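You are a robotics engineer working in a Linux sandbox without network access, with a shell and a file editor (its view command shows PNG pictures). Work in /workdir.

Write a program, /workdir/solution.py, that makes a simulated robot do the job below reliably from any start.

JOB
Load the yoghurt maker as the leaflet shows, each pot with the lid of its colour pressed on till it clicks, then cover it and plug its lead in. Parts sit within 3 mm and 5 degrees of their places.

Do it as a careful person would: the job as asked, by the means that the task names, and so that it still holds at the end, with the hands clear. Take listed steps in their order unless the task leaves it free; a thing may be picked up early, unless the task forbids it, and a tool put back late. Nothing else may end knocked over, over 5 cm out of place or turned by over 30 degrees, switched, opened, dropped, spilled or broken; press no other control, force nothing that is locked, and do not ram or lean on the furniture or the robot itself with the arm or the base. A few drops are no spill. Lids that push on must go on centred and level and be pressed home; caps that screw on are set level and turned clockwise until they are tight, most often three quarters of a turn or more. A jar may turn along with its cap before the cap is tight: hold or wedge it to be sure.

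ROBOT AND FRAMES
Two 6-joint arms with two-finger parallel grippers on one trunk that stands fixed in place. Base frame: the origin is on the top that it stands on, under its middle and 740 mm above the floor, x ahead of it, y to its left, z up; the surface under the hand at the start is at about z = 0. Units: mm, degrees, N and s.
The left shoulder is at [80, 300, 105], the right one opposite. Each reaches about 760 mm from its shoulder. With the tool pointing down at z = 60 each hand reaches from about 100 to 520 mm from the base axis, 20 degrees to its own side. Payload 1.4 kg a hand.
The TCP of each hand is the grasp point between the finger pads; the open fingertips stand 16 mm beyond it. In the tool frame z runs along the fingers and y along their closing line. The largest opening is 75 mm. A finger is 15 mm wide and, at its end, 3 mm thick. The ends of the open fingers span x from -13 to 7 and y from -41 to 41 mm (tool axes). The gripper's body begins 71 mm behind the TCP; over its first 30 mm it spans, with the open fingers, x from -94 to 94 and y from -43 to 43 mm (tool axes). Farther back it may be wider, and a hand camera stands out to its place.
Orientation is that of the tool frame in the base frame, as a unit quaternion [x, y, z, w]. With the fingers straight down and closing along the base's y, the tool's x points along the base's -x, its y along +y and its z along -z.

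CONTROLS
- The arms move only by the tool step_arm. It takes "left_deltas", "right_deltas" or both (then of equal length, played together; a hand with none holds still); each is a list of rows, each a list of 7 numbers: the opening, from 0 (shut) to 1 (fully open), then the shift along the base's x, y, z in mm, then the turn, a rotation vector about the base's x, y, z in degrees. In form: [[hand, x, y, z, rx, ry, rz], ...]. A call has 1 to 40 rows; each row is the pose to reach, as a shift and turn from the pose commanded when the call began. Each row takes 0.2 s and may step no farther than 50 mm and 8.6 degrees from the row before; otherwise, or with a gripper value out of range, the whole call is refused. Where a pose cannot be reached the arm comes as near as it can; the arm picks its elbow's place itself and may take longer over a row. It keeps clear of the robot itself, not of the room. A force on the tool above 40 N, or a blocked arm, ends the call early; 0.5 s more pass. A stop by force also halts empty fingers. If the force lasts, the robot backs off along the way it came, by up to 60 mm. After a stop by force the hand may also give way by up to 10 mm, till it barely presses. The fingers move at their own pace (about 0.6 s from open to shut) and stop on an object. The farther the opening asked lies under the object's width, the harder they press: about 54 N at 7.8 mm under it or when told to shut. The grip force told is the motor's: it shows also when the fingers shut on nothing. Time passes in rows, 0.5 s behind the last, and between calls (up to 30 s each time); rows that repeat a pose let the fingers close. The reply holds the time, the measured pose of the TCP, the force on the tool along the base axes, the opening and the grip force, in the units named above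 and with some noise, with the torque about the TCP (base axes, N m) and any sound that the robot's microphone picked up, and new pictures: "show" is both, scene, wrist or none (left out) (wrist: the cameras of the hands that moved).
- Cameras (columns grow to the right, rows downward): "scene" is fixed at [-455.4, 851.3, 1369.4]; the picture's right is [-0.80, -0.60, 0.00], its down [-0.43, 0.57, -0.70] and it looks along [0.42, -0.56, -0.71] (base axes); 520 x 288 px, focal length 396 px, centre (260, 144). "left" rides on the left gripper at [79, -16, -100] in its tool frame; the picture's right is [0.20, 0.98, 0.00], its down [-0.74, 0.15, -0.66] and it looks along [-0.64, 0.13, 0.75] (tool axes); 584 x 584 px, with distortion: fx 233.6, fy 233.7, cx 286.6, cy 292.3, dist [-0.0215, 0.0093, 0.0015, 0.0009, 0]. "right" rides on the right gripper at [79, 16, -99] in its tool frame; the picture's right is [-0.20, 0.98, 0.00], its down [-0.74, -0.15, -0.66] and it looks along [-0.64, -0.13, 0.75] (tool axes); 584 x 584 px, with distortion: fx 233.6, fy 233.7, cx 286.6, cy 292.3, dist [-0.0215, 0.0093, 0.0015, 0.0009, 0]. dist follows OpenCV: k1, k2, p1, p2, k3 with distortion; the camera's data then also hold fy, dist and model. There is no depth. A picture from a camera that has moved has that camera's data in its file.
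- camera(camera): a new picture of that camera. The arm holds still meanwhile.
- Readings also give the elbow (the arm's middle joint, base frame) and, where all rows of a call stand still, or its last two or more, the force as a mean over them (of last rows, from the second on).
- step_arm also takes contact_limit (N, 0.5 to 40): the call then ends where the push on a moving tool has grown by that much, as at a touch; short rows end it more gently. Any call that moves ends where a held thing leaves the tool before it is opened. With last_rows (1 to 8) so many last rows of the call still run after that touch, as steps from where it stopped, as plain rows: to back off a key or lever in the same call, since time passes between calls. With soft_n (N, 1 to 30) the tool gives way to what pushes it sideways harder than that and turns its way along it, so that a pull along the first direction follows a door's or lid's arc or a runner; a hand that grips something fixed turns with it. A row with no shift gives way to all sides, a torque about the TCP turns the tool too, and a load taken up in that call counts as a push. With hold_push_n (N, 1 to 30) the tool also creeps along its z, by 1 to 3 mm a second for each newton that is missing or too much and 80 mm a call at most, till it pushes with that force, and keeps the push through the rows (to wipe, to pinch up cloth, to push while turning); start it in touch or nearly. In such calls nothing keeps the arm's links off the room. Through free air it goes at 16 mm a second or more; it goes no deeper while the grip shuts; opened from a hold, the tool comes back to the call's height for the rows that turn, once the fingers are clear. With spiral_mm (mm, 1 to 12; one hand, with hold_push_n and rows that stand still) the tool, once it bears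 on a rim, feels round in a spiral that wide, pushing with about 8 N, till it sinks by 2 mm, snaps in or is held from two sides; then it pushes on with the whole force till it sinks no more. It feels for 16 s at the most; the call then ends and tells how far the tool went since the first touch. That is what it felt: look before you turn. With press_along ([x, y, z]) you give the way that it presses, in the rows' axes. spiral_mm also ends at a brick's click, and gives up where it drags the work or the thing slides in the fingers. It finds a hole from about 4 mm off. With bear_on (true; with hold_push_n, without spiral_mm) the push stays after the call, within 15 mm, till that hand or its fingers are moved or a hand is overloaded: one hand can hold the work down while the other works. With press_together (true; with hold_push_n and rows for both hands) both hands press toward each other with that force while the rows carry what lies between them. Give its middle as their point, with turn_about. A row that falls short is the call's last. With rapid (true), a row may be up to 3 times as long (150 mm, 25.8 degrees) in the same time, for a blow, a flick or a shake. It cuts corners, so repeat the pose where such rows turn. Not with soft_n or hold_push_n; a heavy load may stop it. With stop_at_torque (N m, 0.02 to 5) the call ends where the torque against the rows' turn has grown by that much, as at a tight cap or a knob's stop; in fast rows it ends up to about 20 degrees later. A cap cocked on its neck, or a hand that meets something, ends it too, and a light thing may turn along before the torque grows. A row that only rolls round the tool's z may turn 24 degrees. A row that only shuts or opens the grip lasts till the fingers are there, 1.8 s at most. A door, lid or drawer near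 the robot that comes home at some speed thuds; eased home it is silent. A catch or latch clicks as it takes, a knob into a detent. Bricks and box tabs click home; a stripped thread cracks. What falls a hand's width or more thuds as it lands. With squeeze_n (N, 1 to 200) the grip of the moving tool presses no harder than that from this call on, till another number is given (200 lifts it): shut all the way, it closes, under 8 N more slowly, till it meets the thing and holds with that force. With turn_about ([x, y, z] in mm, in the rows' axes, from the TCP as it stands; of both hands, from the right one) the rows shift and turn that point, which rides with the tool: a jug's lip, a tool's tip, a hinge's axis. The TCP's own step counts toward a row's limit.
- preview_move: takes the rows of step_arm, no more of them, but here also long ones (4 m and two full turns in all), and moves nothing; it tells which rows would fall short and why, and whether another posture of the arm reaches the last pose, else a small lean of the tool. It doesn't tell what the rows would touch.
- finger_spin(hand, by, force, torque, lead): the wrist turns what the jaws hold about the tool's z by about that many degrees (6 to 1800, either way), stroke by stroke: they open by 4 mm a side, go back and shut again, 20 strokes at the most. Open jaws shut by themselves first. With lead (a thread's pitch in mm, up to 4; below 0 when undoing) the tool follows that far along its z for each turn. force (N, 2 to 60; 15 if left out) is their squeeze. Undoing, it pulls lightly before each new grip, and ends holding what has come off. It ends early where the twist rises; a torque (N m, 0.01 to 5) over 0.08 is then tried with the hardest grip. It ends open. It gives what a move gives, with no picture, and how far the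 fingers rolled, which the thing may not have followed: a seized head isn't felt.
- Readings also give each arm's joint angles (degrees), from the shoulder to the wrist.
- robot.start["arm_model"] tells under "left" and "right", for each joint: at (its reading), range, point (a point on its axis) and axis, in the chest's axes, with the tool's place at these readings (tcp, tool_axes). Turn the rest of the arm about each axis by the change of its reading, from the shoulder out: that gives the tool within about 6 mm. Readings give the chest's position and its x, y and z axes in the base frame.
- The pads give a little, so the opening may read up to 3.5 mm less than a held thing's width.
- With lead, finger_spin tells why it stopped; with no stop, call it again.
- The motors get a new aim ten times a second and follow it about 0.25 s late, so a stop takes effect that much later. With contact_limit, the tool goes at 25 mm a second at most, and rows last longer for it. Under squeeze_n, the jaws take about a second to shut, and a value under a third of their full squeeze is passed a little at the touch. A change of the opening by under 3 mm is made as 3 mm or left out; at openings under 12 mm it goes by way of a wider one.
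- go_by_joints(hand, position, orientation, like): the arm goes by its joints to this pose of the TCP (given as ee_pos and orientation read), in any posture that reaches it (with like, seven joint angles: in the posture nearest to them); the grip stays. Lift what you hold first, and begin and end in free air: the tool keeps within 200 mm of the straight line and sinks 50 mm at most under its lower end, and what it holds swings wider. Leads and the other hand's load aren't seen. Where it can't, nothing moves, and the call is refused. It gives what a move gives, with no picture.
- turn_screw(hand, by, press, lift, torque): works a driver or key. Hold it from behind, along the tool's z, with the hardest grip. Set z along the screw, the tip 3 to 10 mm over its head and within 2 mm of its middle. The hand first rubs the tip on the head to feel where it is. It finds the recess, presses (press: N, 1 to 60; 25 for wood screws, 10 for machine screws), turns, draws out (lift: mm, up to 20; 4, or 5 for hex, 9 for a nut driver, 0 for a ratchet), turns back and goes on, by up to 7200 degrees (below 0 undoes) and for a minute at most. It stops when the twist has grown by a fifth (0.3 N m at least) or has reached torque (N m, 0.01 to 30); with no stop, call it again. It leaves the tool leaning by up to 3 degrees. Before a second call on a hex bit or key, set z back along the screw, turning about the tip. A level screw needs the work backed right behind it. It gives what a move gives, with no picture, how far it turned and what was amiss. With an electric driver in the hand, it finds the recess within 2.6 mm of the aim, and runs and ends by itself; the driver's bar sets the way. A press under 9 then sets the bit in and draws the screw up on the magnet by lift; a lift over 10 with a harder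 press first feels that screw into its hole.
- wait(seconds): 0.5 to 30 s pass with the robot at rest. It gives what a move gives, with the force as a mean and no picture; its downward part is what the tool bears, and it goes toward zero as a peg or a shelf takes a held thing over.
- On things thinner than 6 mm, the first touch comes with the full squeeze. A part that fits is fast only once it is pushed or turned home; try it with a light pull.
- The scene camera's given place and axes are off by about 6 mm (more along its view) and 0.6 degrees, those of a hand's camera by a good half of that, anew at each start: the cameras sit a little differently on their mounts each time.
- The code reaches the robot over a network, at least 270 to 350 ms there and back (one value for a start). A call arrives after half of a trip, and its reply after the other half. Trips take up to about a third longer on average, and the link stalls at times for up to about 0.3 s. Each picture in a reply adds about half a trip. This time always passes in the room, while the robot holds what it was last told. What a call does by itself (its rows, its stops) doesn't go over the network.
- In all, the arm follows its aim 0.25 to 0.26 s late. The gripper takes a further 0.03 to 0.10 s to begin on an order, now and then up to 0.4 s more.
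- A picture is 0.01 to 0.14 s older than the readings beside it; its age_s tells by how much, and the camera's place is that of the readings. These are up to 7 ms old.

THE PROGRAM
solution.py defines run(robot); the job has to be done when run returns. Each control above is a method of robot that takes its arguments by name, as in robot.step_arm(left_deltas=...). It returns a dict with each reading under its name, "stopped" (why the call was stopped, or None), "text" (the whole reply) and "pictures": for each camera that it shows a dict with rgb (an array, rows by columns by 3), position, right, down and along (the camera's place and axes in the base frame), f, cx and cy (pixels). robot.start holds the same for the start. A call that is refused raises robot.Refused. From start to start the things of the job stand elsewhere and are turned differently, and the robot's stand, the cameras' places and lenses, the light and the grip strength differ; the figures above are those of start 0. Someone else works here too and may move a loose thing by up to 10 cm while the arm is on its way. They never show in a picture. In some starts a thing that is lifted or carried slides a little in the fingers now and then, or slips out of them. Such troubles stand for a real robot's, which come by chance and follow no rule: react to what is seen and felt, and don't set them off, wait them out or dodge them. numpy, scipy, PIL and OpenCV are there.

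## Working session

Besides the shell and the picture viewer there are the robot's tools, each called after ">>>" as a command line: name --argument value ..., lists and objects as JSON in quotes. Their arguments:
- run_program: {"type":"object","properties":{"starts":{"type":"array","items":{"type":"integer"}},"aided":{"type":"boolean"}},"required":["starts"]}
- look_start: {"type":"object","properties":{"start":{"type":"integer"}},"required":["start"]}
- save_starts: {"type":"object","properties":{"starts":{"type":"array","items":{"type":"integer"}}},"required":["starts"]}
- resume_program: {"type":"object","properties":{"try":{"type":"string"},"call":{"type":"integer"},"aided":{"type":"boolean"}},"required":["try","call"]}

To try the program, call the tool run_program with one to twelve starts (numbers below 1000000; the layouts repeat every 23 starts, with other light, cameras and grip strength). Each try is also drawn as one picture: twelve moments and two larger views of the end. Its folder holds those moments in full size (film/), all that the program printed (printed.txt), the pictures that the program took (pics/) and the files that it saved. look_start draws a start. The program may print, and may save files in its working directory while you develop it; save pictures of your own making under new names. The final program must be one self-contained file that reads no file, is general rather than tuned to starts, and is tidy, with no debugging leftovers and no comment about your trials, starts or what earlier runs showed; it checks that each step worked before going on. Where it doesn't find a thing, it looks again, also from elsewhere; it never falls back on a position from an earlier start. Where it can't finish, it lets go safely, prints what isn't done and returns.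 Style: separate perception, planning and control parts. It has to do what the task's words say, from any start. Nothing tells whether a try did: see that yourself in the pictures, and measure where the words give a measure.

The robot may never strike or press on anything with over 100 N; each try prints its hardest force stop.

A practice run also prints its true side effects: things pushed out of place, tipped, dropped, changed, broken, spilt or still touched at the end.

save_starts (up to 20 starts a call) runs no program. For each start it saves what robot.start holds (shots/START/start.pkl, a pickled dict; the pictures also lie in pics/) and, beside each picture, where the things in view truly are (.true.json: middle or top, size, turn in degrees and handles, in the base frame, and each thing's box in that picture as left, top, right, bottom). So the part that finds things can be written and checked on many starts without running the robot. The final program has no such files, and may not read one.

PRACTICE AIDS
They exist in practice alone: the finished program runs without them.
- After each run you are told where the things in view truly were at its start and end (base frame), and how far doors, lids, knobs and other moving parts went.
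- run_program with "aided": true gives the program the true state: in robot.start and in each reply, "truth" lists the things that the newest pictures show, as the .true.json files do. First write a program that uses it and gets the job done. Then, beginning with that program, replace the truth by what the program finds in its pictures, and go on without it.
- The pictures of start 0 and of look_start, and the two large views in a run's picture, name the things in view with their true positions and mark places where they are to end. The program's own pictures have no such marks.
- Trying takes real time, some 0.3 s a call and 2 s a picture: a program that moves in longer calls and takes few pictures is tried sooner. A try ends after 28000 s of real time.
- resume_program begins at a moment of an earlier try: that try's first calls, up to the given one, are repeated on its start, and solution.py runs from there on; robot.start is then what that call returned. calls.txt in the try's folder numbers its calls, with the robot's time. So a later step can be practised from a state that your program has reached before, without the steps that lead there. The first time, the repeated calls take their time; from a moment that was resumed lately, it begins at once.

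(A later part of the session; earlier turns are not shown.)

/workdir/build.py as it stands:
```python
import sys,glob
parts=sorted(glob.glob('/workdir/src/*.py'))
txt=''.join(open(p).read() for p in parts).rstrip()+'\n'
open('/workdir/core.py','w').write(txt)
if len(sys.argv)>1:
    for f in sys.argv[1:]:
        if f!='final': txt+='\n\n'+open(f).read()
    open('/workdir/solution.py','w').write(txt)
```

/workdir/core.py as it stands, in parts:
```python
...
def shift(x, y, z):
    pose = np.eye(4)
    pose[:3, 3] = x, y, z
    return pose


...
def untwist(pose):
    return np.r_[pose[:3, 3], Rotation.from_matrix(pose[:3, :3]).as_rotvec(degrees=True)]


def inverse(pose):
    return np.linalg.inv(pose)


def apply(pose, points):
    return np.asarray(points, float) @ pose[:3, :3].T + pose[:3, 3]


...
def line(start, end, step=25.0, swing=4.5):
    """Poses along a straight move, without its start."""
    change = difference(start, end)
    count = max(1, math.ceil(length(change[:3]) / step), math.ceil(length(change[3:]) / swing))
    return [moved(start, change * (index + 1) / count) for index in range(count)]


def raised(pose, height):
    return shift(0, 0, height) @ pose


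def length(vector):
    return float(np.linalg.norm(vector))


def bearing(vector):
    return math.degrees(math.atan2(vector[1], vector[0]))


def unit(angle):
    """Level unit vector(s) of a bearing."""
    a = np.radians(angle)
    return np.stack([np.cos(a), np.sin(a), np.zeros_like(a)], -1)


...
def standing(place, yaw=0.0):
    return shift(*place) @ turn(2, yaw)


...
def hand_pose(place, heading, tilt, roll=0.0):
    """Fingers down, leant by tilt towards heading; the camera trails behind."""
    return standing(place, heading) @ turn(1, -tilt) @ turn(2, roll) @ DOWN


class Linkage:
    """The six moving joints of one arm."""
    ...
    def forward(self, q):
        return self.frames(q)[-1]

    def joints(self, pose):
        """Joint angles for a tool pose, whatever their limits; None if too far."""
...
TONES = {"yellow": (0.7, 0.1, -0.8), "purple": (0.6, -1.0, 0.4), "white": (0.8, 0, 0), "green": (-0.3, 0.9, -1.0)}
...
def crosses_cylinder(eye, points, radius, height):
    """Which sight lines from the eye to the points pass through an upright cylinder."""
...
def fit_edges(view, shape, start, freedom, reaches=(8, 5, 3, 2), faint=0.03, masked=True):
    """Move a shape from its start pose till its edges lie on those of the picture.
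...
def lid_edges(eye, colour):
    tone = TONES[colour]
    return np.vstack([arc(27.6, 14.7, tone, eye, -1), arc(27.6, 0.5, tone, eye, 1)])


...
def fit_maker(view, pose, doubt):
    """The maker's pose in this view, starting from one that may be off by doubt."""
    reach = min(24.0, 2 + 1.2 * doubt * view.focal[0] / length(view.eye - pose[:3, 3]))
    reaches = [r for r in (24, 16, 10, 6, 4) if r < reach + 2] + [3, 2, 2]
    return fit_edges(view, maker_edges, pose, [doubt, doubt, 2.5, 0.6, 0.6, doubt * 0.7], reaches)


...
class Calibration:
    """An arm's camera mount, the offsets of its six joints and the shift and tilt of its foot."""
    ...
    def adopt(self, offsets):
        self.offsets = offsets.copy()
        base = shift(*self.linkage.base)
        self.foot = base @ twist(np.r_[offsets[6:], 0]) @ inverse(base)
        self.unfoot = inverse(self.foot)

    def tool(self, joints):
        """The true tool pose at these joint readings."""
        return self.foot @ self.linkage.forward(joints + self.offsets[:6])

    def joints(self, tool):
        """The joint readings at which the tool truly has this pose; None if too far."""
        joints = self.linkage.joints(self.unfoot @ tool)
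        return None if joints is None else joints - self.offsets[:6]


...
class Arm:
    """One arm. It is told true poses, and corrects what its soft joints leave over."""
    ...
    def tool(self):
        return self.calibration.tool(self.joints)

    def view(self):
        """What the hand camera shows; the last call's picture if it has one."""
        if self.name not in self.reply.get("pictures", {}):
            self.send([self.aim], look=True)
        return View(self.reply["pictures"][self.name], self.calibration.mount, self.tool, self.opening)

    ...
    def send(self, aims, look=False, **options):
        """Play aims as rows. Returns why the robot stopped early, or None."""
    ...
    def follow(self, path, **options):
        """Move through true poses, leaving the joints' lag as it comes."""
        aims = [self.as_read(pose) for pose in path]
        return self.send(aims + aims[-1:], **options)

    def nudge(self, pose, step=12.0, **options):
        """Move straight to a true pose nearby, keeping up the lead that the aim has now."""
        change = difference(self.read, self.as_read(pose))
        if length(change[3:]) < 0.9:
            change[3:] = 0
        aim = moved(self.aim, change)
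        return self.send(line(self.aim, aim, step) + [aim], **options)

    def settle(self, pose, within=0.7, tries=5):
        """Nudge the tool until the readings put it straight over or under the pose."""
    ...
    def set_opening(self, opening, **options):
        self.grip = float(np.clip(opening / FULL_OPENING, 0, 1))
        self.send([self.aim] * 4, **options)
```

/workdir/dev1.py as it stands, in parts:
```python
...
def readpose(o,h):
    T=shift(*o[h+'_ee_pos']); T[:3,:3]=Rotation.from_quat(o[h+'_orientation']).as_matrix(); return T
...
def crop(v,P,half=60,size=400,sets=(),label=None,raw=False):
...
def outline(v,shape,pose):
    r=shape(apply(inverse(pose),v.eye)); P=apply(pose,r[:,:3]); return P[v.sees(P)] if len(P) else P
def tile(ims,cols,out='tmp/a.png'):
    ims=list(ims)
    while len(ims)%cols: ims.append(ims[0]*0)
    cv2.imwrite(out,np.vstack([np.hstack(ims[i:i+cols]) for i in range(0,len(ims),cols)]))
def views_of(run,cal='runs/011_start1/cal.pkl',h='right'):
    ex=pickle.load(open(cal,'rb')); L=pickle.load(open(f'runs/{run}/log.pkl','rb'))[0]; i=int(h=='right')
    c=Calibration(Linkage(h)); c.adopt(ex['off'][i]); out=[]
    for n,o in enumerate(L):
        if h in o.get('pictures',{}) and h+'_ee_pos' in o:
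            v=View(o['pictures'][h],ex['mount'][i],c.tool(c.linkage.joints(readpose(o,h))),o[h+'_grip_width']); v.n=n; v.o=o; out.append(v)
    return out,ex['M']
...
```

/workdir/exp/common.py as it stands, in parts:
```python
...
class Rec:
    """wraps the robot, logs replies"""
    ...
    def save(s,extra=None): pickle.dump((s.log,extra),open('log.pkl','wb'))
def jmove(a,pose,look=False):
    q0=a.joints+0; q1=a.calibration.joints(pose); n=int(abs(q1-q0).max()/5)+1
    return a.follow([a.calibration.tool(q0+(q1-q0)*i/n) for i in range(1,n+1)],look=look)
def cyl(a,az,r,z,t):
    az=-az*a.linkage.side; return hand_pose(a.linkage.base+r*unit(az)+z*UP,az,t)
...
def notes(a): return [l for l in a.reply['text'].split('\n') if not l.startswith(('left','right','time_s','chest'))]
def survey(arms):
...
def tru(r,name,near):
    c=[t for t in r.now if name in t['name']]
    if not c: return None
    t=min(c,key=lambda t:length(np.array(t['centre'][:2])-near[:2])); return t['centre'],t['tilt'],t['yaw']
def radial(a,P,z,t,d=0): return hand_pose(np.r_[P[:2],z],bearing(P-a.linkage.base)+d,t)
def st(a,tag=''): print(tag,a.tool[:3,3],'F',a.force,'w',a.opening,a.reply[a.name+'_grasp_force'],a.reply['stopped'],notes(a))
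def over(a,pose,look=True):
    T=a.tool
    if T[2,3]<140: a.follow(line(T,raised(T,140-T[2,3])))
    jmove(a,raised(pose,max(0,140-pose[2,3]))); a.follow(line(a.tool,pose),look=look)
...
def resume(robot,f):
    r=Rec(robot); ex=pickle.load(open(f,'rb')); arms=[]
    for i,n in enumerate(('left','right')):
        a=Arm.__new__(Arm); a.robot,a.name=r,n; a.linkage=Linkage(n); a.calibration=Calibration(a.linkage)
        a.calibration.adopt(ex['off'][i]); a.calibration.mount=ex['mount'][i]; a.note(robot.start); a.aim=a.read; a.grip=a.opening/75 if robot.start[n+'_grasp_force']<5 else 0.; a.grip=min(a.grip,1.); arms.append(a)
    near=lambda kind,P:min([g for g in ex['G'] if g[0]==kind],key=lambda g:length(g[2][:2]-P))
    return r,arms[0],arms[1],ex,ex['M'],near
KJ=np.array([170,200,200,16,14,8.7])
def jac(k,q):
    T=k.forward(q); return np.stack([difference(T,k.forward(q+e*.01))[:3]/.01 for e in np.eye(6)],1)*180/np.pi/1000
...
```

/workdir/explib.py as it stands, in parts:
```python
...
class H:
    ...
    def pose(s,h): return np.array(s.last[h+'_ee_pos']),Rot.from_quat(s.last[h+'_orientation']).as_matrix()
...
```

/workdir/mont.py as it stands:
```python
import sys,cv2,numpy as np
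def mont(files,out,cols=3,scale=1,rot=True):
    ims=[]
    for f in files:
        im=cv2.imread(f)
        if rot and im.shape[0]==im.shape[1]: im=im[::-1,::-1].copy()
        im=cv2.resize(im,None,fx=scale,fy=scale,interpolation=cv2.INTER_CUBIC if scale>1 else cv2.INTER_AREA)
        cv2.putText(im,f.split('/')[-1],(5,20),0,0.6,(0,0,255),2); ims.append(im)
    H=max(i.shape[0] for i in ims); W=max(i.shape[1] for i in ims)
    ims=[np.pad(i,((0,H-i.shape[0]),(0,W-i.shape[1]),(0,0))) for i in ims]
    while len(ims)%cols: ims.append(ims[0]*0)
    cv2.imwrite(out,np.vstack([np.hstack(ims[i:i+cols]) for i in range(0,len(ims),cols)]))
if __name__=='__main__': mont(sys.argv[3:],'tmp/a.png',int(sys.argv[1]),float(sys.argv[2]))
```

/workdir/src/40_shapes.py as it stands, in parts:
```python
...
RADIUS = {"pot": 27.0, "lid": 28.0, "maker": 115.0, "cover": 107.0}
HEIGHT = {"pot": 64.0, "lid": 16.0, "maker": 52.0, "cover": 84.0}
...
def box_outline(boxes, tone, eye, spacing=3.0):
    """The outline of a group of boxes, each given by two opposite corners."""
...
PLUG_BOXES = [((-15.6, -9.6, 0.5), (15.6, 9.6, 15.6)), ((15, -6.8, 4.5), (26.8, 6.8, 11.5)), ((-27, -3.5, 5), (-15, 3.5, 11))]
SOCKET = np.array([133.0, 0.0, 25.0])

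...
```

>>> resume_program --try "011_start1" --call 15 --aided true

```text
start 1: the program ran to its end; ended at 109 s after 25 calls; force stops 0; side effects: none; picture: runs/017_start1/film.png
truly, at the start (base frame, mm): yoghurt maker middle [352.0, -292.0, 26.0], turned -90.0 degrees; plain yoghurt pot middle [429.0, -564.0, 32.0], turned 51.0 degrees; damson yoghurt pot middle [263.0, -489.0, 32.0], turned 25.0 degrees; quince yoghurt pot middle [430.0, -472.0, 32.0], turned -16.0 degrees; damson yoghurt pot middle [538.0, -400.0, 32.0], turned -42.0 degrees; quince yoghurt pot middle [140.0, -585.0, 32.0], turned 128.0 degrees; damson yoghurt pot middle [405.0, -678.0, 32.0], turned -62.0 degrees; quince yoghurt pot middle [534.0, -484.0, 32.0], turned 98.0 degrees; clear cover middle [544.0, 38.0, 42.0], turned -92.0 degrees; white pot lid middle [363.0, 59.0, 8.0], turned -93.0 degrees; purple pot lid middle [136.0, 169.0, 8.0], turned -114.0 degrees; yellow pot lid middle [143.0, -206.0, 8.0], turned 25.0 degrees; purple pot lid middle [150.0, -69.0, 8.0], turned -96.0 degrees; yellow pot lid middle [234.0, -595.0, 8.0], turned 26.0 degrees; purple pot lid middle [293.0, -50.0, 8.0], turned -109.0 degrees; yellow pot lid middle [314.0, 162.0, 8.0], turned 149.0 degrees
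truly, at the end (base frame, mm): yoghurt maker middle [352.0, -292.0, 26.0], turned -90.0 degrees; damson yoghurt pot middle [263.0, -489.0, 32.0], turned 25.0 degrees; quince yoghurt pot middle [430.0, -472.0, 32.0], turned -16.0 degrees; damson yoghurt pot middle [538.0, -400.0, 32.0], turned -42.0 degrees; quince yoghurt pot middle [140.0, -585.0, 32.0], turned 128.0 degrees; quince yoghurt pot middle [534.0, -484.0, 32.0], turned 98.0 degrees; clear cover middle [544.0, 38.0, 42.0], turned -92.0 degrees; white pot lid middle [363.0, 59.0, 8.0], turned -93.0 degrees; purple pot lid middle [136.0, 169.0, 8.0], turned -114.0 degrees; yellow pot lid middle [143.0, -206.0, 8.0], turned 25.0 degrees; purple pot lid middle [150.0, -69.0, 8.0], turned -96.0 degrees; yellow pot lid middle [234.0, -595.0, 8.0], turned 26.0 degrees; purple pot lid middle [293.0, -50.0, 8.0], turned -109.0 degrees; yellow pot lid middle [314.0, 162.0, 8.0], turned 149.0 degrees; lead plug middle [274.0, -101.0, 8.0], turned 98.0 degrees; black lead middle [619.0, -32.0, 14.0]
plug [ 280.3 -123.2   -0.5] 179.7 0.91
grip [ 280.1 -123.8   19.4] F [0.6 0.1 0.6] w 18.9 56.7 None []
([276.0, -120.0, 8.0], 90, 89.0)
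 [ 282.9 -125.    38.3] F [-0.5  0.7 -1.6] w 18.9 56.8 None []
carried [ 359.1 -117.8   43. ] F [-1.7 -0.5 -0.6] w 19.2 57.0 None []
None
None
None
plug [ 358.8 -117.9    0.2] -95.5 0.12
plug [ 359.7 -117.     0.2] -94.3 0.14
grip [ 363.3 -115.    21.9] F [-2.2  5.2 12.8] w 0.0 39.0 None []
None
```

```bash
cd /workdir; ./py mont.py 4 0.6 $(ls runs/017_start1/pics/*.png | tail -8)
```

```text
(no output)
```

View /workdir/tmp/a.png

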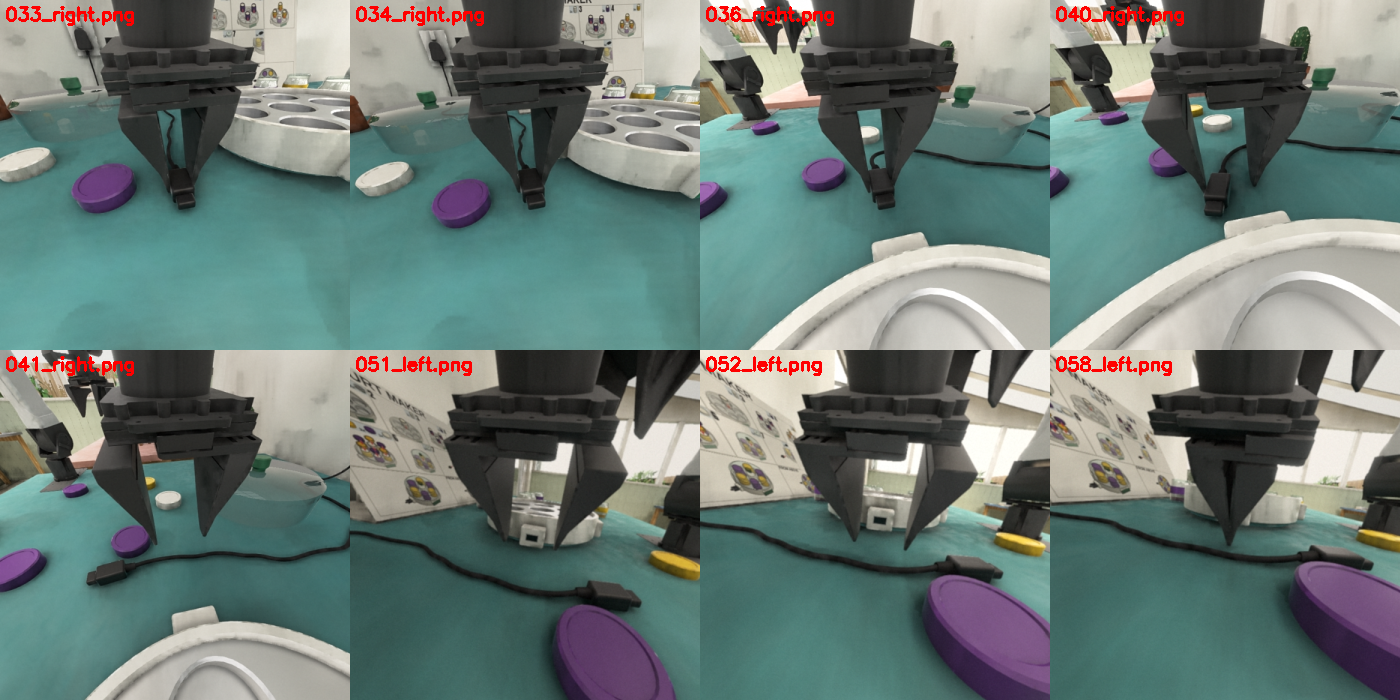

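```bash
cd /workdir
cat >> src/40_shapes.py <<'E'


def boss_edges(eye):
    """The outline of the socket's boss where it stands out against the table."""
    rows = box_outline([((105, -15.7, 11.7), (132.4, 15.7, 37.5))], TONES["white"], eye, 2.0)
    return rows[~crosses_cylinder(eye, eye + 2 * (rows[:, :3] - eye), RADIUS["maker"] + 1.5, HEIGHT["maker"] + 1)]
E
cat runs/017_start1/calls.txt | tail -26 | head -14; cat > tmp/p4.py <<'E'
from dev1 import *
V,M=views_of('017_start1'); ims=[]
for v in V:
    if v.n in (4,8,9,10,11,12,13,14):
        f=fit_maker(v,M,4); g=fit_edges(v,boss_edges,M,[4,4,.3,0,0,0],(10,6,4,3,2)); print(v.n,v.tool[:3,3],apply(f.pose,SOCKET),f.share,apply(g.pose,SOCKET),g.share,g.count)
        ims.append(crop(v,apply(M,SOCKET+[15,0,0]),110,440,[(outline(v,boss_edges,g.pose),(0,0,255)),(outline(v,maker_edges,f.pose),(255,0,0))]))
tile(ims,3)
E
./py tmp/p4.py
```

```text
15 52.1 s step_arm
16 54.0 s step_arm
17 58.2 s step_arm
18 60.0 s step_arm
19 62.2 s step_arm
20 63.6 s step_arm
21 64.9 s step_arm
22 67.2 s step_arm
23 68.7 s step_arm
24 74.6 s step_arm
25 76.2 s step_arm
26 77.6 s step_arm
27 79.4 s step_arm
28 81.3 s step_arm
8 [ 282.86 -124.96   38.27] [ 357.11 -172.97   26.39] 0.9292035398230089 [ 355.45 -172.62   25.  ] 0.0 0
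9 [ 359.1  -117.77   42.99] [ 355.16 -171.83   22.99] 0.34615384615384615 [ 356.92 -173.46   25.  ] 0.75 18
12 [ 354.69 -115.52   20.29] [ 352.92 -172.53   23.26] 0.2727272727272727 [ 356.37 -171.74   25.  ] 0.8076923076923077 21
13 [ 359.39 -117.64   76.55] [ 355.28 -171.05   26.29] 0.6896551724137931 [ 355.54 -174.08   25.01] 0.7692307692307693 20
```

View /workdir/tmp/a.png

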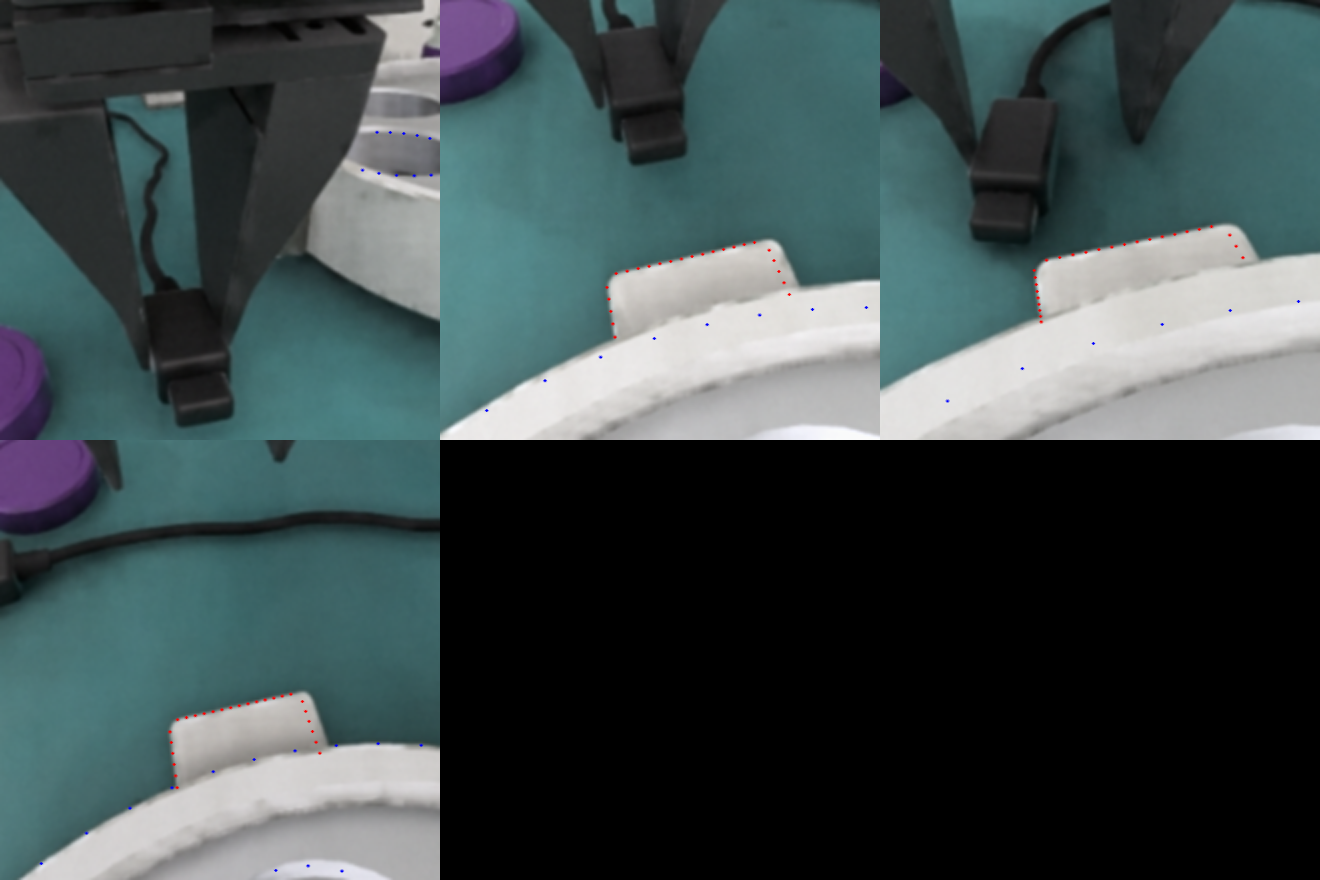

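```bash
cd /workdir; sed -i 's/((105, -15.7, 11.7), (132.4, 15.7, 37.5))/((105, -16.7, 11.7), (132.4, 16.7, 38.3))/' src/40_shapes.py; cat > exp/e9.py <<'E'
def run(robot):
    r,L,R,ex,M,near=resume(robot,'/workdir/runs/011_start1/cal.pkl')
    try:
        a=R; k=a.linkage; H=inverse(standing([280.3,-123.8,-.5],180))@hand_pose([280.1,-123.8,19.4],0,10)
        jmove(L,hand_pose([330,-10,60],-75,25),True)
        at=lambda gap,dy=0,dz=0:M@standing([133+27+gap,dy,17+dz],180)@H
        a.nudge(at(12)); a.settle(at(12)); v=a.view()
        g=fit_edges(v,boss_edges,M,[4,4,.3,0,0,0],(14,10,6,4,3,2)); M=g.pose; print(apply(M,SOCKET),g.share,g.count)
        f=fit_edges(v,plug_edges,a.tool@inverse(H),[1,1,1,1,2,2],(4,3,2),masked=False); print(untwist(H@inverse(a.tool)@f.pose),f.share)
        rel=lambda:untwist(inverse(at(0)@inverse(H))@a.tool@inverse(H))
        for dy,dz in ((0,4),(0,-4),(0,2),(0,-2),(3,0),(0,0)):
            a.nudge(at(3,dy,dz)); a.settle(at(3,dy,dz),.4); a.nudge(at(3,dy,dz)); L.send([L.aim],look=True); print(dy,dz,'from',rel())
            bias=k.joints(a.aim)-a.joints; u=-M[:3,0]
            for F in (1,3,6)+((9,12,15,18,22) if dy==dz==0 else ()):
                x=max(rel()[0],0); q=a.calibration.joints(at(-x,dy,dz))
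                A=k.forward(q+bias+np.degrees(jac(k,q).T@(u*F)/KJ)); a.send(line(a.aim,A,4)+[A]*2)
                print('  ',F,rel(),a.force,notes(a),tru(r,'maker',M[:3,3]) if F>6 else '')
                if F>8: L.send([L.aim],look=True)
            if dy or dz: A=k.forward(a.calibration.joints(at(4,dy,dz))+bias); a.send(line(a.aim,A,6)+[A])
    finally: r.save(ex)
E
python3 build.py exp/common.py exp/e9.py
```

```text
(no output)
```

>>> resume_program --try "017_start1" --call 24 --aided true

```text
start 1: the program ran to its end; ended at 190 s after 74 calls; force stops 0; side effects: ym plug is still touched; picture: runs/018_start1/film.png
truly, at the start (base frame, mm): yoghurt maker middle [352.0, -292.0, 26.0], turned -90.0 degrees; plain yoghurt pot middle [429.0, -564.0, 32.0], turned 51.0 degrees; damson yoghurt pot middle [263.0, -489.0, 32.0], turned 25.0 degrees; quince yoghurt pot middle [430.0, -472.0, 32.0], turned -16.0 degrees; damson yoghurt pot middle [538.0, -400.0, 32.0], turned -42.0 degrees; quince yoghurt pot middle [140.0, -585.0, 32.0], turned 128.0 degrees; damson yoghurt pot middle [405.0, -678.0, 32.0], turned -62.0 degrees; quince yoghurt pot middle [534.0, -484.0, 32.0], turned 98.0 degrees; clear cover middle [544.0, 38.0, 42.0], turned -92.0 degrees; white pot lid middle [363.0, 59.0, 8.0], turned -93.0 degrees; purple pot lid middle [136.0, 169.0, 8.0], turned -114.0 degrees; yellow pot lid middle [143.0, -206.0, 8.0], turned 25.0 degrees; purple pot lid middle [150.0, -69.0, 8.0], turned -96.0 degrees; yellow pot lid middle [234.0, -595.0, 8.0], turned 26.0 degrees; purple pot lid middle [293.0, -50.0, 8.0], turned -109.0 degrees; yellow pot lid middle [314.0, 162.0, 8.0], turned 149.0 degrees
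truly, at the end (base frame, mm): yoghurt maker middle [351.0, -324.0, 26.0], turned -91.0 degrees; damson yoghurt pot middle [263.0, -489.0, 32.0], turned 25.0 degrees; damson yoghurt pot middle [538.0, -400.0, 32.0], turned -42.0 degrees; quince yoghurt pot middle [140.0, -585.0, 32.0], turned 128.0 degrees; damson yoghurt pot middle [405.0, -678.0, 32.0], turned -62.0 degrees; quince yoghurt pot middle [534.0, -484.0, 32.0], turned 98.0 degrees; clear cover middle [544.0, 38.0, 42.0], turned -92.0 degrees; white pot lid middle [363.0, 59.0, 8.0], turned -93.0 degrees; purple pot lid middle [136.0, 169.0, 8.0], turned -114.0 degrees; yellow pot lid middle [143.0, -206.0, 8.0], turned 25.0 degrees; purple pot lid middle [150.0, -69.0, 8.0], turned -96.0 degrees; purple pot lid middle [293.0, -50.0, 8.0], turned -109.0 degrees; yellow pot lid middle [314.0, 162.0, 8.0], turned 149.0 degrees; lead plug middle [356.0, -184.0, 22.0], turned 179.0 degrees; black lead middle [622.0, -25.0, 16.0]; leaflet middle [706.0, -372.0, 133.0], turned -91.0 degrees
[ 357.9 -173.8   25. ] 0.9583333333333334 23
[-0.1  1.1 -0.2  0.2 -1.2 -1.9] 0.7674418604651163
0 4 from [-2.7 -0.6  4.3 -0.1 -0.   0.1]
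   1 [-1.2 -0.8  3.2 -0.3  0.2  0.3] [1.3 2.6 0.6] [] 
   3 [ 0.2 -1.2  2.5 -0.2  0.1  0.1] [1.5 4.5 0.9] [] 
   6 [ 1.2 -1.4  2.9 -0.6  0.1 -0.1] [0.  7.4 1.2] [] 
0 -4 from [-2.5  0.4 -3.9  0.1  0.4  0.3]
   1 [-0.4  1.2 -3.1  0.4 -0.   0.1] [0.6 2.7 2.1] [] 
   3 [ 1.1  1.1 -3.2  0.5 -0.3 -0. ] [2.8 2.2 3. ] [] 
   6 [ 3.1  0.3 -3.1  0.4 -0.5 -0.4] [0.9 6.6 2.8] [] 
0 2 from [-3.2 -0.   2.5  0.4 -0.3 -0. ]
   1 [-1.1  0.4  3.   0.2  0.1 -0.4] [1.3 2.5 0. ] [] 
   3 [ 0.2 -0.4  3.1  0.1  0.2 -0.6] [-1.8  3.  -1.2] [] 
   6 [ 1.2  0.2  2.  -0.1  0.5 -0.7] [0.7 6.7 1.1] [] 
0 -2 from [-4.   1.6 -1.3  0.2  0.4 -0.1]
   1 [ 0.3  0.2 -2.7 -0.1 -0.2 -0.4] [2.3 2.6 1.5] [] 
   3 [ 1.8  0.  -3.  -0.  -0.3 -0.6] [1.9 4.5 1.8] [] 
   6 [ 4.1 -0.3 -2.7 -0.2 -0.2 -0.9] [0.1 5.7 1. ] [] 
3 0 from [-3.  -3.2  0.1 -0.  -0.2  0.3]
   1 [-0.8 -2.9  0.4  0.2  0.2 -0.1] [2.2 2.8 0.6] [] 
   3 [ 0.1 -3.2  0.7  0.1  0.4 -0.4] [ 1.4  3.4 -0.6] [] 
   6 [ 0.9 -3.7  0.6  0.1  0.4 -0.4] [-1.6  5.4 -2.8] [] 
0 0 from [-3.  -0.4 -0.5 -0.   0.2 -0.2]
   1 [ 0.1 -0.9 -1.3 -0.1 -0.  -0.4] [ 1.8  1.3 -2.1] [] 
   3 [ 1.9 -1.1 -1.3 -0.3 -0.1 -0.5] [ 0.8  4.4 -2.5] [] 
   6 [ 3.3 -0.5 -2.  -0.4  0.2 -0.8] [-0.1  7.5 -2.3] [] 
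   9 [ 7.  -0.1 -1.9 -0.4 -0.1 -1.2] [ 0.3  8.1 -3.7] [] ([353.0, -293.0, 26.0], 0, -90.0)
   12 [ 8.9  0.4 -2.1 -0.2  0.5 -1.5] [ 0.5 13.5 -0.9] [] ([353.0, -293.0, 26.0], 0, -90.0)
   15 [10.4  0.7 -2.1 -0.3  0.5 -1.8] [-0.9 15.7  1.6] [] ([353.0, -293.0, 26.0], 0, -90.0)
   18 [15.5  0.5 -2.7 -0.4  0.3 -2.1] [-1.1 18.2  1.7] ['heard: snap'] ([353.0, -293.0, 26.0], 0, -90.0)
   22 [31.7  2.2 -3.1 -0.3 -2.  -1.2] [ 1.1 12.4 -6.7] [] ([353.0, -308.0, 26.0], 0, -91.0)
```

```bash
cd /workdir
sed -i 's/SOCKET = np.array(\[133.0, 0.0, 25.0\])/SOCKET = np.array([133.0, 0.0, 22.0])/; s/((105, -16.7, 11.7), (132.4, 16.7, 38.3))/((105, -16.7, 8.7), (132.4, 16.7, 35.3))/' src/40_shapes.py
cat > tmp/p5.py <<'E'
from dev1 import *
ims=[]
V,M=views_of('011_start1'); print([v.n for v in V])
for v in V[-7:-1]: ims.append(crop(v,apply(v.tool,[0,0,15]),150,450,label=v.n))
tile(ims,3)
E
./py tmp/p5.py
```

```text
[0, 9, 10, 11, 12, 13, 14, 16, 24, 25, 28, 32, 39, 40, 44]
```

View /workdir/tmp/a.png

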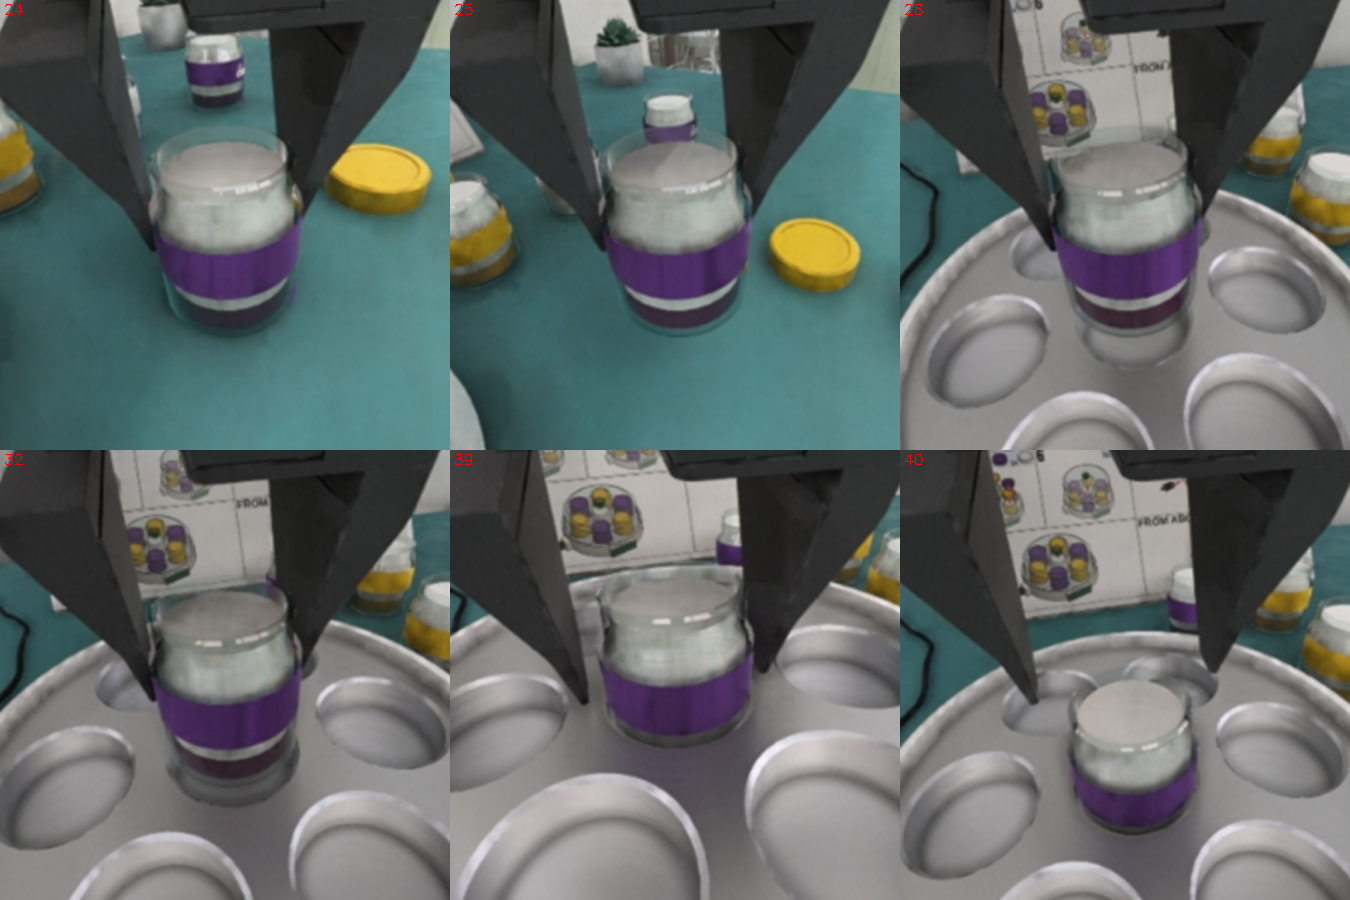

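```bash
cd /workdir; cat > tmp/p6.py <<'E'
from dev1 import *
ims=[]
C=[]
for s in range(40):
    o=pickle.load(open(f'shots/{s}/start.pkl','rb'))
    for h in ('left','right'):
        d=json.load(open(f'shots/{s}/pics/000_{h}.true.json')); d=d if isinstance(d,list) else d['things']
        for t in d:
            if 'plain' in t['name']:
                b=t['box']; C.append((b[2]-b[0],s,h,b))
for w,s,h,b in sorted(C,reverse=True)[:4]:
    im=cv2.imread(f'shots/{s}/pics/000_{h}.png'); cx,cy=(b[0]+b[2])//2,(b[1]+b[3])//2; r=int(w*.8)
    im=np.pad(im,((200,200),(200,200),(0,0)))[cy-r+200:cy+r+200,cx-r+200:cx+r+200]; ims.append(cv2.resize(im,(340,340),interpolation=cv2.INTER_CUBIC)[::-1,::-1])
V,M=views_of('012_start1'); print([v.n for v in V])
for v in [V[i] for i in (2,3,4,-1)]: ims.append(crop(v,apply(v.tool,[0,0,15]),140,340,label=v.n))
V,M=views_of('013_start1',h='left'); print([v.n for v in V])
for v in V[-5:-1]: ims.append(crop(v,apply(v.tool,[0,0,35]),200,340,label=v.n))
tile(ims,4)
E
./py tmp/p6.py
```

```text
Traceback (most recent call last):
  File "/workdir/tmp/p6.py", line 10, in <module>
    b=t['box']; C.append((b[2]-b[0],s,h,b))
      ~^^^^^^^
KeyError: 'box'
```

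View /workdir/tmp/a.png

```text
The path /workdir/tmp/a.png does not exist. Please provide a valid path.
```

```bash
cd /workdir; sed -i "s/if 'plain' in t\['name'\]:/if 'plain' in t['name'] and 'box' in t:/" tmp/p6.py; ./py tmp/p6.py
```

```text
[4, 12, 13, 16, 20, 35, 37]
[4, 18, 19, 23, 24, 29, 30, 31]
```

View /workdir/tmp/a.png

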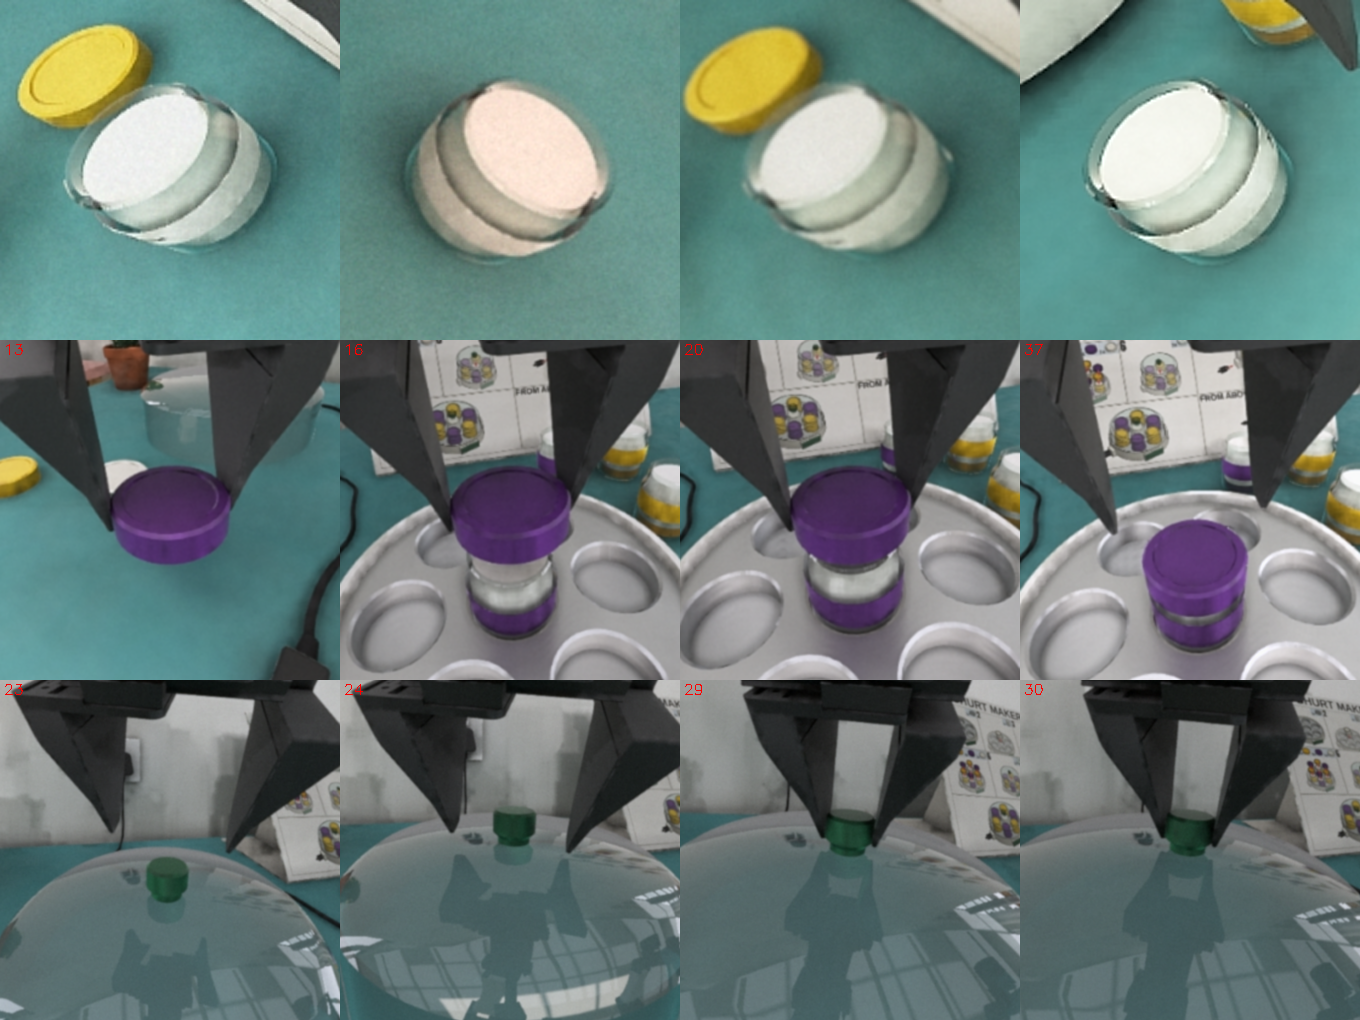

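```bash
cd /workdir; cat > tmp/p7.py <<'E'
from dev1 import *
ex=pickle.load(open('runs/011_start1/cal.pkl','rb')); c=Calibration(Linkage('right')); c.adopt(ex['off'][1])
V,M=views_of('018_start1',h='left'); ims=[]
for v in (V[0],V[-1]) if len(V)<3 else (V[1],V[-2]):
    T=c.tool(c.linkage.joints(readpose(v.o,'right'))); cam=T@ex['mount'][1]; print(T[:3,3],cam[:3,3])
    box=np.array([[x,y,z] for x in (-21,21) for y in (-21,21) for z in (3,-20)])
    ims.append(crop(v,apply(T,[0,0,-50]),220,660,[(apply(cam,box),(0,0,255)),(apply(T,[[0,0,0],[0,0,16]]),(0,255,0))]))
tile(ims,2)
E
./py tmp/p7.py
```

```text
[ 357.56 -144.22   41.24] [ 339.69 -241.03  123.  ]
[ 358.7  -162.51   34.18] [ 337.84 -259.07  115.52]
```

View /workdir/tmp/a.png

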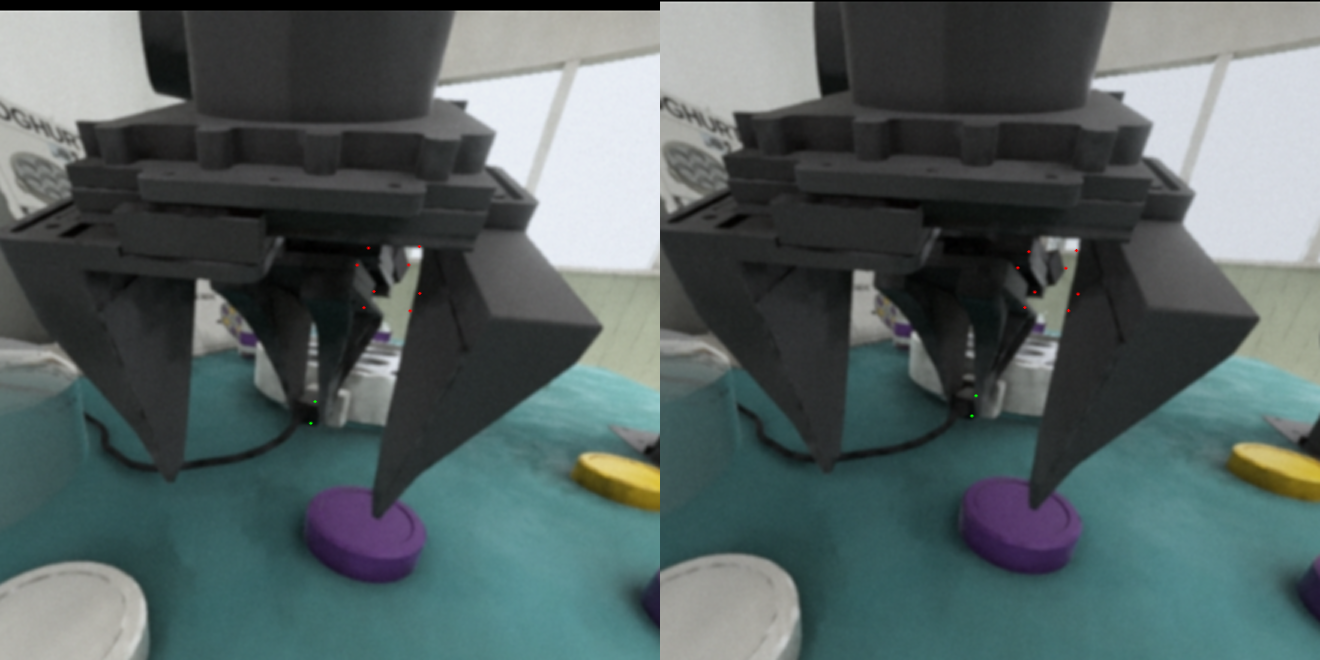

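```bash
cd /workdir; cat > exp/e10.py <<'E'
def touch(a,n=20,step=3,lag=4):
    z0=a.aim[2,3]-a.read[2,3]
    for k in range(n):
        a.send([raised(a.aim,-step)]*2)
        if z0-(a.aim[2,3]-a.read[2,3])>lag: break
def drag(r,a,P,top,name,inset,dist,t=58):
    u=unit(bearing(P-a.linkage.base)); hd=bearing(u); az=-a.linkage.side*hd
    def at(p,z): g=hand_pose([0,0,0],hd,t,90); return shift(*(np.r_[p[:2],z]-apply(g,[0,0,16])))@g
    Q=P-inset*u; jmove(a,cyl(a,az,400,170,40)); jmove(a,at(Q-80*u,top+60)); print(notes(a),a.joints)
    a.follow(line(a.tool,at(Q,top+15)),look=True); a.settle(at(Q,top+15)); print(tru(r,name,P),notes(a),a.joints)
    touch(a); st(a,'touch'); print(apply(a.tool,[0,0,16]),Q); A=a.aim
    for d in range(30,dist+1,30):
        a.send(line(a.aim,shift(*(-d*u))@A,10),look=True); print(d,apply(a.tool,[0,0,16]),a.force,tru(r,name,P),notes(a))
    a.follow(line(a.tool,raised(a.tool,50)),look=True); print(tru(r,name,P)); jmove(a,cyl(a,az,400,170,40))
def run(robot):
    r=Rec(robot); L,R=Arm(r,'left'),Arm(r,'right'); ex=None
    try:
        V,M,G=survey([L,R]); ex=dict(off=[a.calibration.offsets for a in (L,R)],mount=[a.calibration.mount for a in (L,R)],M=M,G=[(g[0].kind,g[0].colour,g[0].place) for g in G]); pickle.dump(ex,open('cal.pkl','wb'))
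        a=L; P=min([g[2] for g in ex['G'] if g[0]=='lid'],key=lambda p:length(p[:2]-[700,510])); print(P,M[:3,3])
        jmove(a,cyl(a,18,300,170,30)); over(a,radial(a,P-130*unit(bearing(P-a.linkage.base)),110,35))
        f=fit_edges(a.view(),lambda e:lid_edges(e,'yellow'),standing(P),[20,20,3,0,0,0],(14,8,5,3,2)); P=f.pose[:3,3]; print(P,f.share,tru(r,'lid',P)); K=np.array(tru(r,'cover',P)[0])+P-tru(r,'lid',P)[0]
        a.set_opening(0); drag(r,a,P,16+P[2],'lid',10,90)
        drag(r,a,K,66,'cover',55,120)
        for t in (55,70):
            jmove(a,cyl(a,70,430,170,t)); a.follow(line(a.tool,cyl(a,70,430,30+(t-55)*1.7+20,t))); touch(a,lag=5); print(t,(a.tool@a.calibration.mount)[:3,3],a.tool[:3,3],a.force,notes(a))
    finally: r.save(ex)
E
python3 build.py exp/common.py exp/e10.py
```

```text
(no output)
```

>>> run_program --starts '[21]' --aided true

```text
start 21: the program crashed; ended at 50 s after 15 calls; force stops 0; side effects: none; picture: runs/019_start21/film.png
truly, at the start (base frame, mm): yoghurt maker middle [467.0, 180.0, 26.0], turned -135.0 degrees; plain yoghurt pot middle [53.0, 83.0, 32.0], turned -61.0 degrees; damson yoghurt pot middle [271.0, -87.0, 32.0], turned -143.0 degrees; quince yoghurt pot middle [285.0, 92.0, 32.0], turned -144.0 degrees; damson yoghurt pot middle [433.0, -77.0, 32.0], turned 6.0 degrees; quince yoghurt pot middle [236.0, 235.0, 32.0], turned -4.0 degrees; damson yoghurt pot middle [358.0, -12.0, 32.0], turned -144.0 degrees; quince yoghurt pot middle [169.0, -11.0, 32.0], turned -74.0 degrees; clear cover middle [813.0, 287.0, 42.0], turned -133.0 degrees; white pot lid middle [593.0, 423.0, 8.0], turned -141.0 degrees; purple pot lid middle [698.0, 405.0, 8.0], turned -66.0 degrees; yellow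 pot lid middle [504.0, 452.0, 8.0], turned 144.0 degrees; purple pot lid middle [370.0, 408.0, 8.0], turned 143.0 degrees; yellow pot lid middle [142.0, -139.0, 8.0], turned -126.0 degrees; purple pot lid middle [426.0, 554.0, 8.0], turned -51.0 degrees; yellow pot lid middle [756.0, 509.0, 8.0], turned -95.0 degrees
truly, at the end (base frame, mm): yoghurt maker middle [467.0, 180.0, 26.0], turned -135.0 degrees; plain yoghurt pot middle [53.0, 83.0, 32.0], turned -61.0 degrees; damson yoghurt pot middle [271.0, -87.0, 32.0], turned -143.0 degrees; quince yoghurt pot middle [285.0, 92.0, 32.0], turned -144.0 degrees; damson yoghurt pot middle [433.0, -77.0, 32.0], turned 6.0 degrees; quince yoghurt pot middle [236.0, 235.0, 32.0], turned -4.0 degrees; damson yoghurt pot middle [358.0, -12.0, 32.0], turned -144.0 degrees; clear cover middle [813.0, 287.0, 42.0], turned -133.0 degrees; white pot lid middle [593.0, 423.0, 8.0], turned -141.0 degrees; purple pot lid middle [698.0, 405.0, 8.0], turned -66.0 degrees; yellow pot lid middle [504.0, 452.0, 8.0], turned 144.0 degrees; purple pot lid middle [370.0, 408.0, 8.0], turned 143.0 degrees; yellow pot lid middle [142.0, -139.0, 8.0], turned -126.0 degrees; purple pot lid middle [426.0, 554.0, 8.0], turned -51.0 degrees; yellow pot lid middle [756.0, 509.0, 8.0], turned -95.0 degrees; lead plug middle [535.0, 356.0, 8.0], turned 45.0 degrees
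[757.8 505.9   0. ] [458.9 175.    0. ]
Traceback (most recent call last):
  File "solution.py", line 926, in run
    jmove(a,cyl(a,18,300,170,30)); over(a,radial(a,P-130*unit(bearing(P-a.linkage.base)),110,35))
                                   ~~~~^^^^^^^^^^^^^^^^^^^^^^^^^^^^^^^^^^^^^^^^^^^^^^^^^^^^^^^^^^
  File "solution.py", line 877, in over
    jmove(a,raised(pose,max(0,140-pose[2,3]))); a.follow(line(a.tool,pose),look=look)
    ~~~~~^^^^^^^^^^^^^^^^^^^^^^^^^^^^^^^^^^^^^
  File "solution.py", line 844, in jmove
    q0=a.joints+0; q1=a.calibration.joints(pose); n=int(abs(q1-q0).max()/5)+1
                                                            ~~^~~
TypeError: unsupported operand type(s) for -: 'NoneType' and 'float'
```

```bash
cd /workdir; python3 - <<'E'
s=open('exp/e10.py').read()
a=s.index("    r=Rec(robot); L,R"); b=s.index("        a=L; P=")
s=s[:a]+"    r,L,R,ex,M,near=resume(robot,'/workdir/runs/019_start21/cal.pkl')\n    try:\n"+s[b:]
s=s.replace("P-130*unit","P-190*unit")
open('exp/e10.py','w').write(s)
E
python3 build.py exp/common.py exp/e10.py
```

```text
(no output)
```

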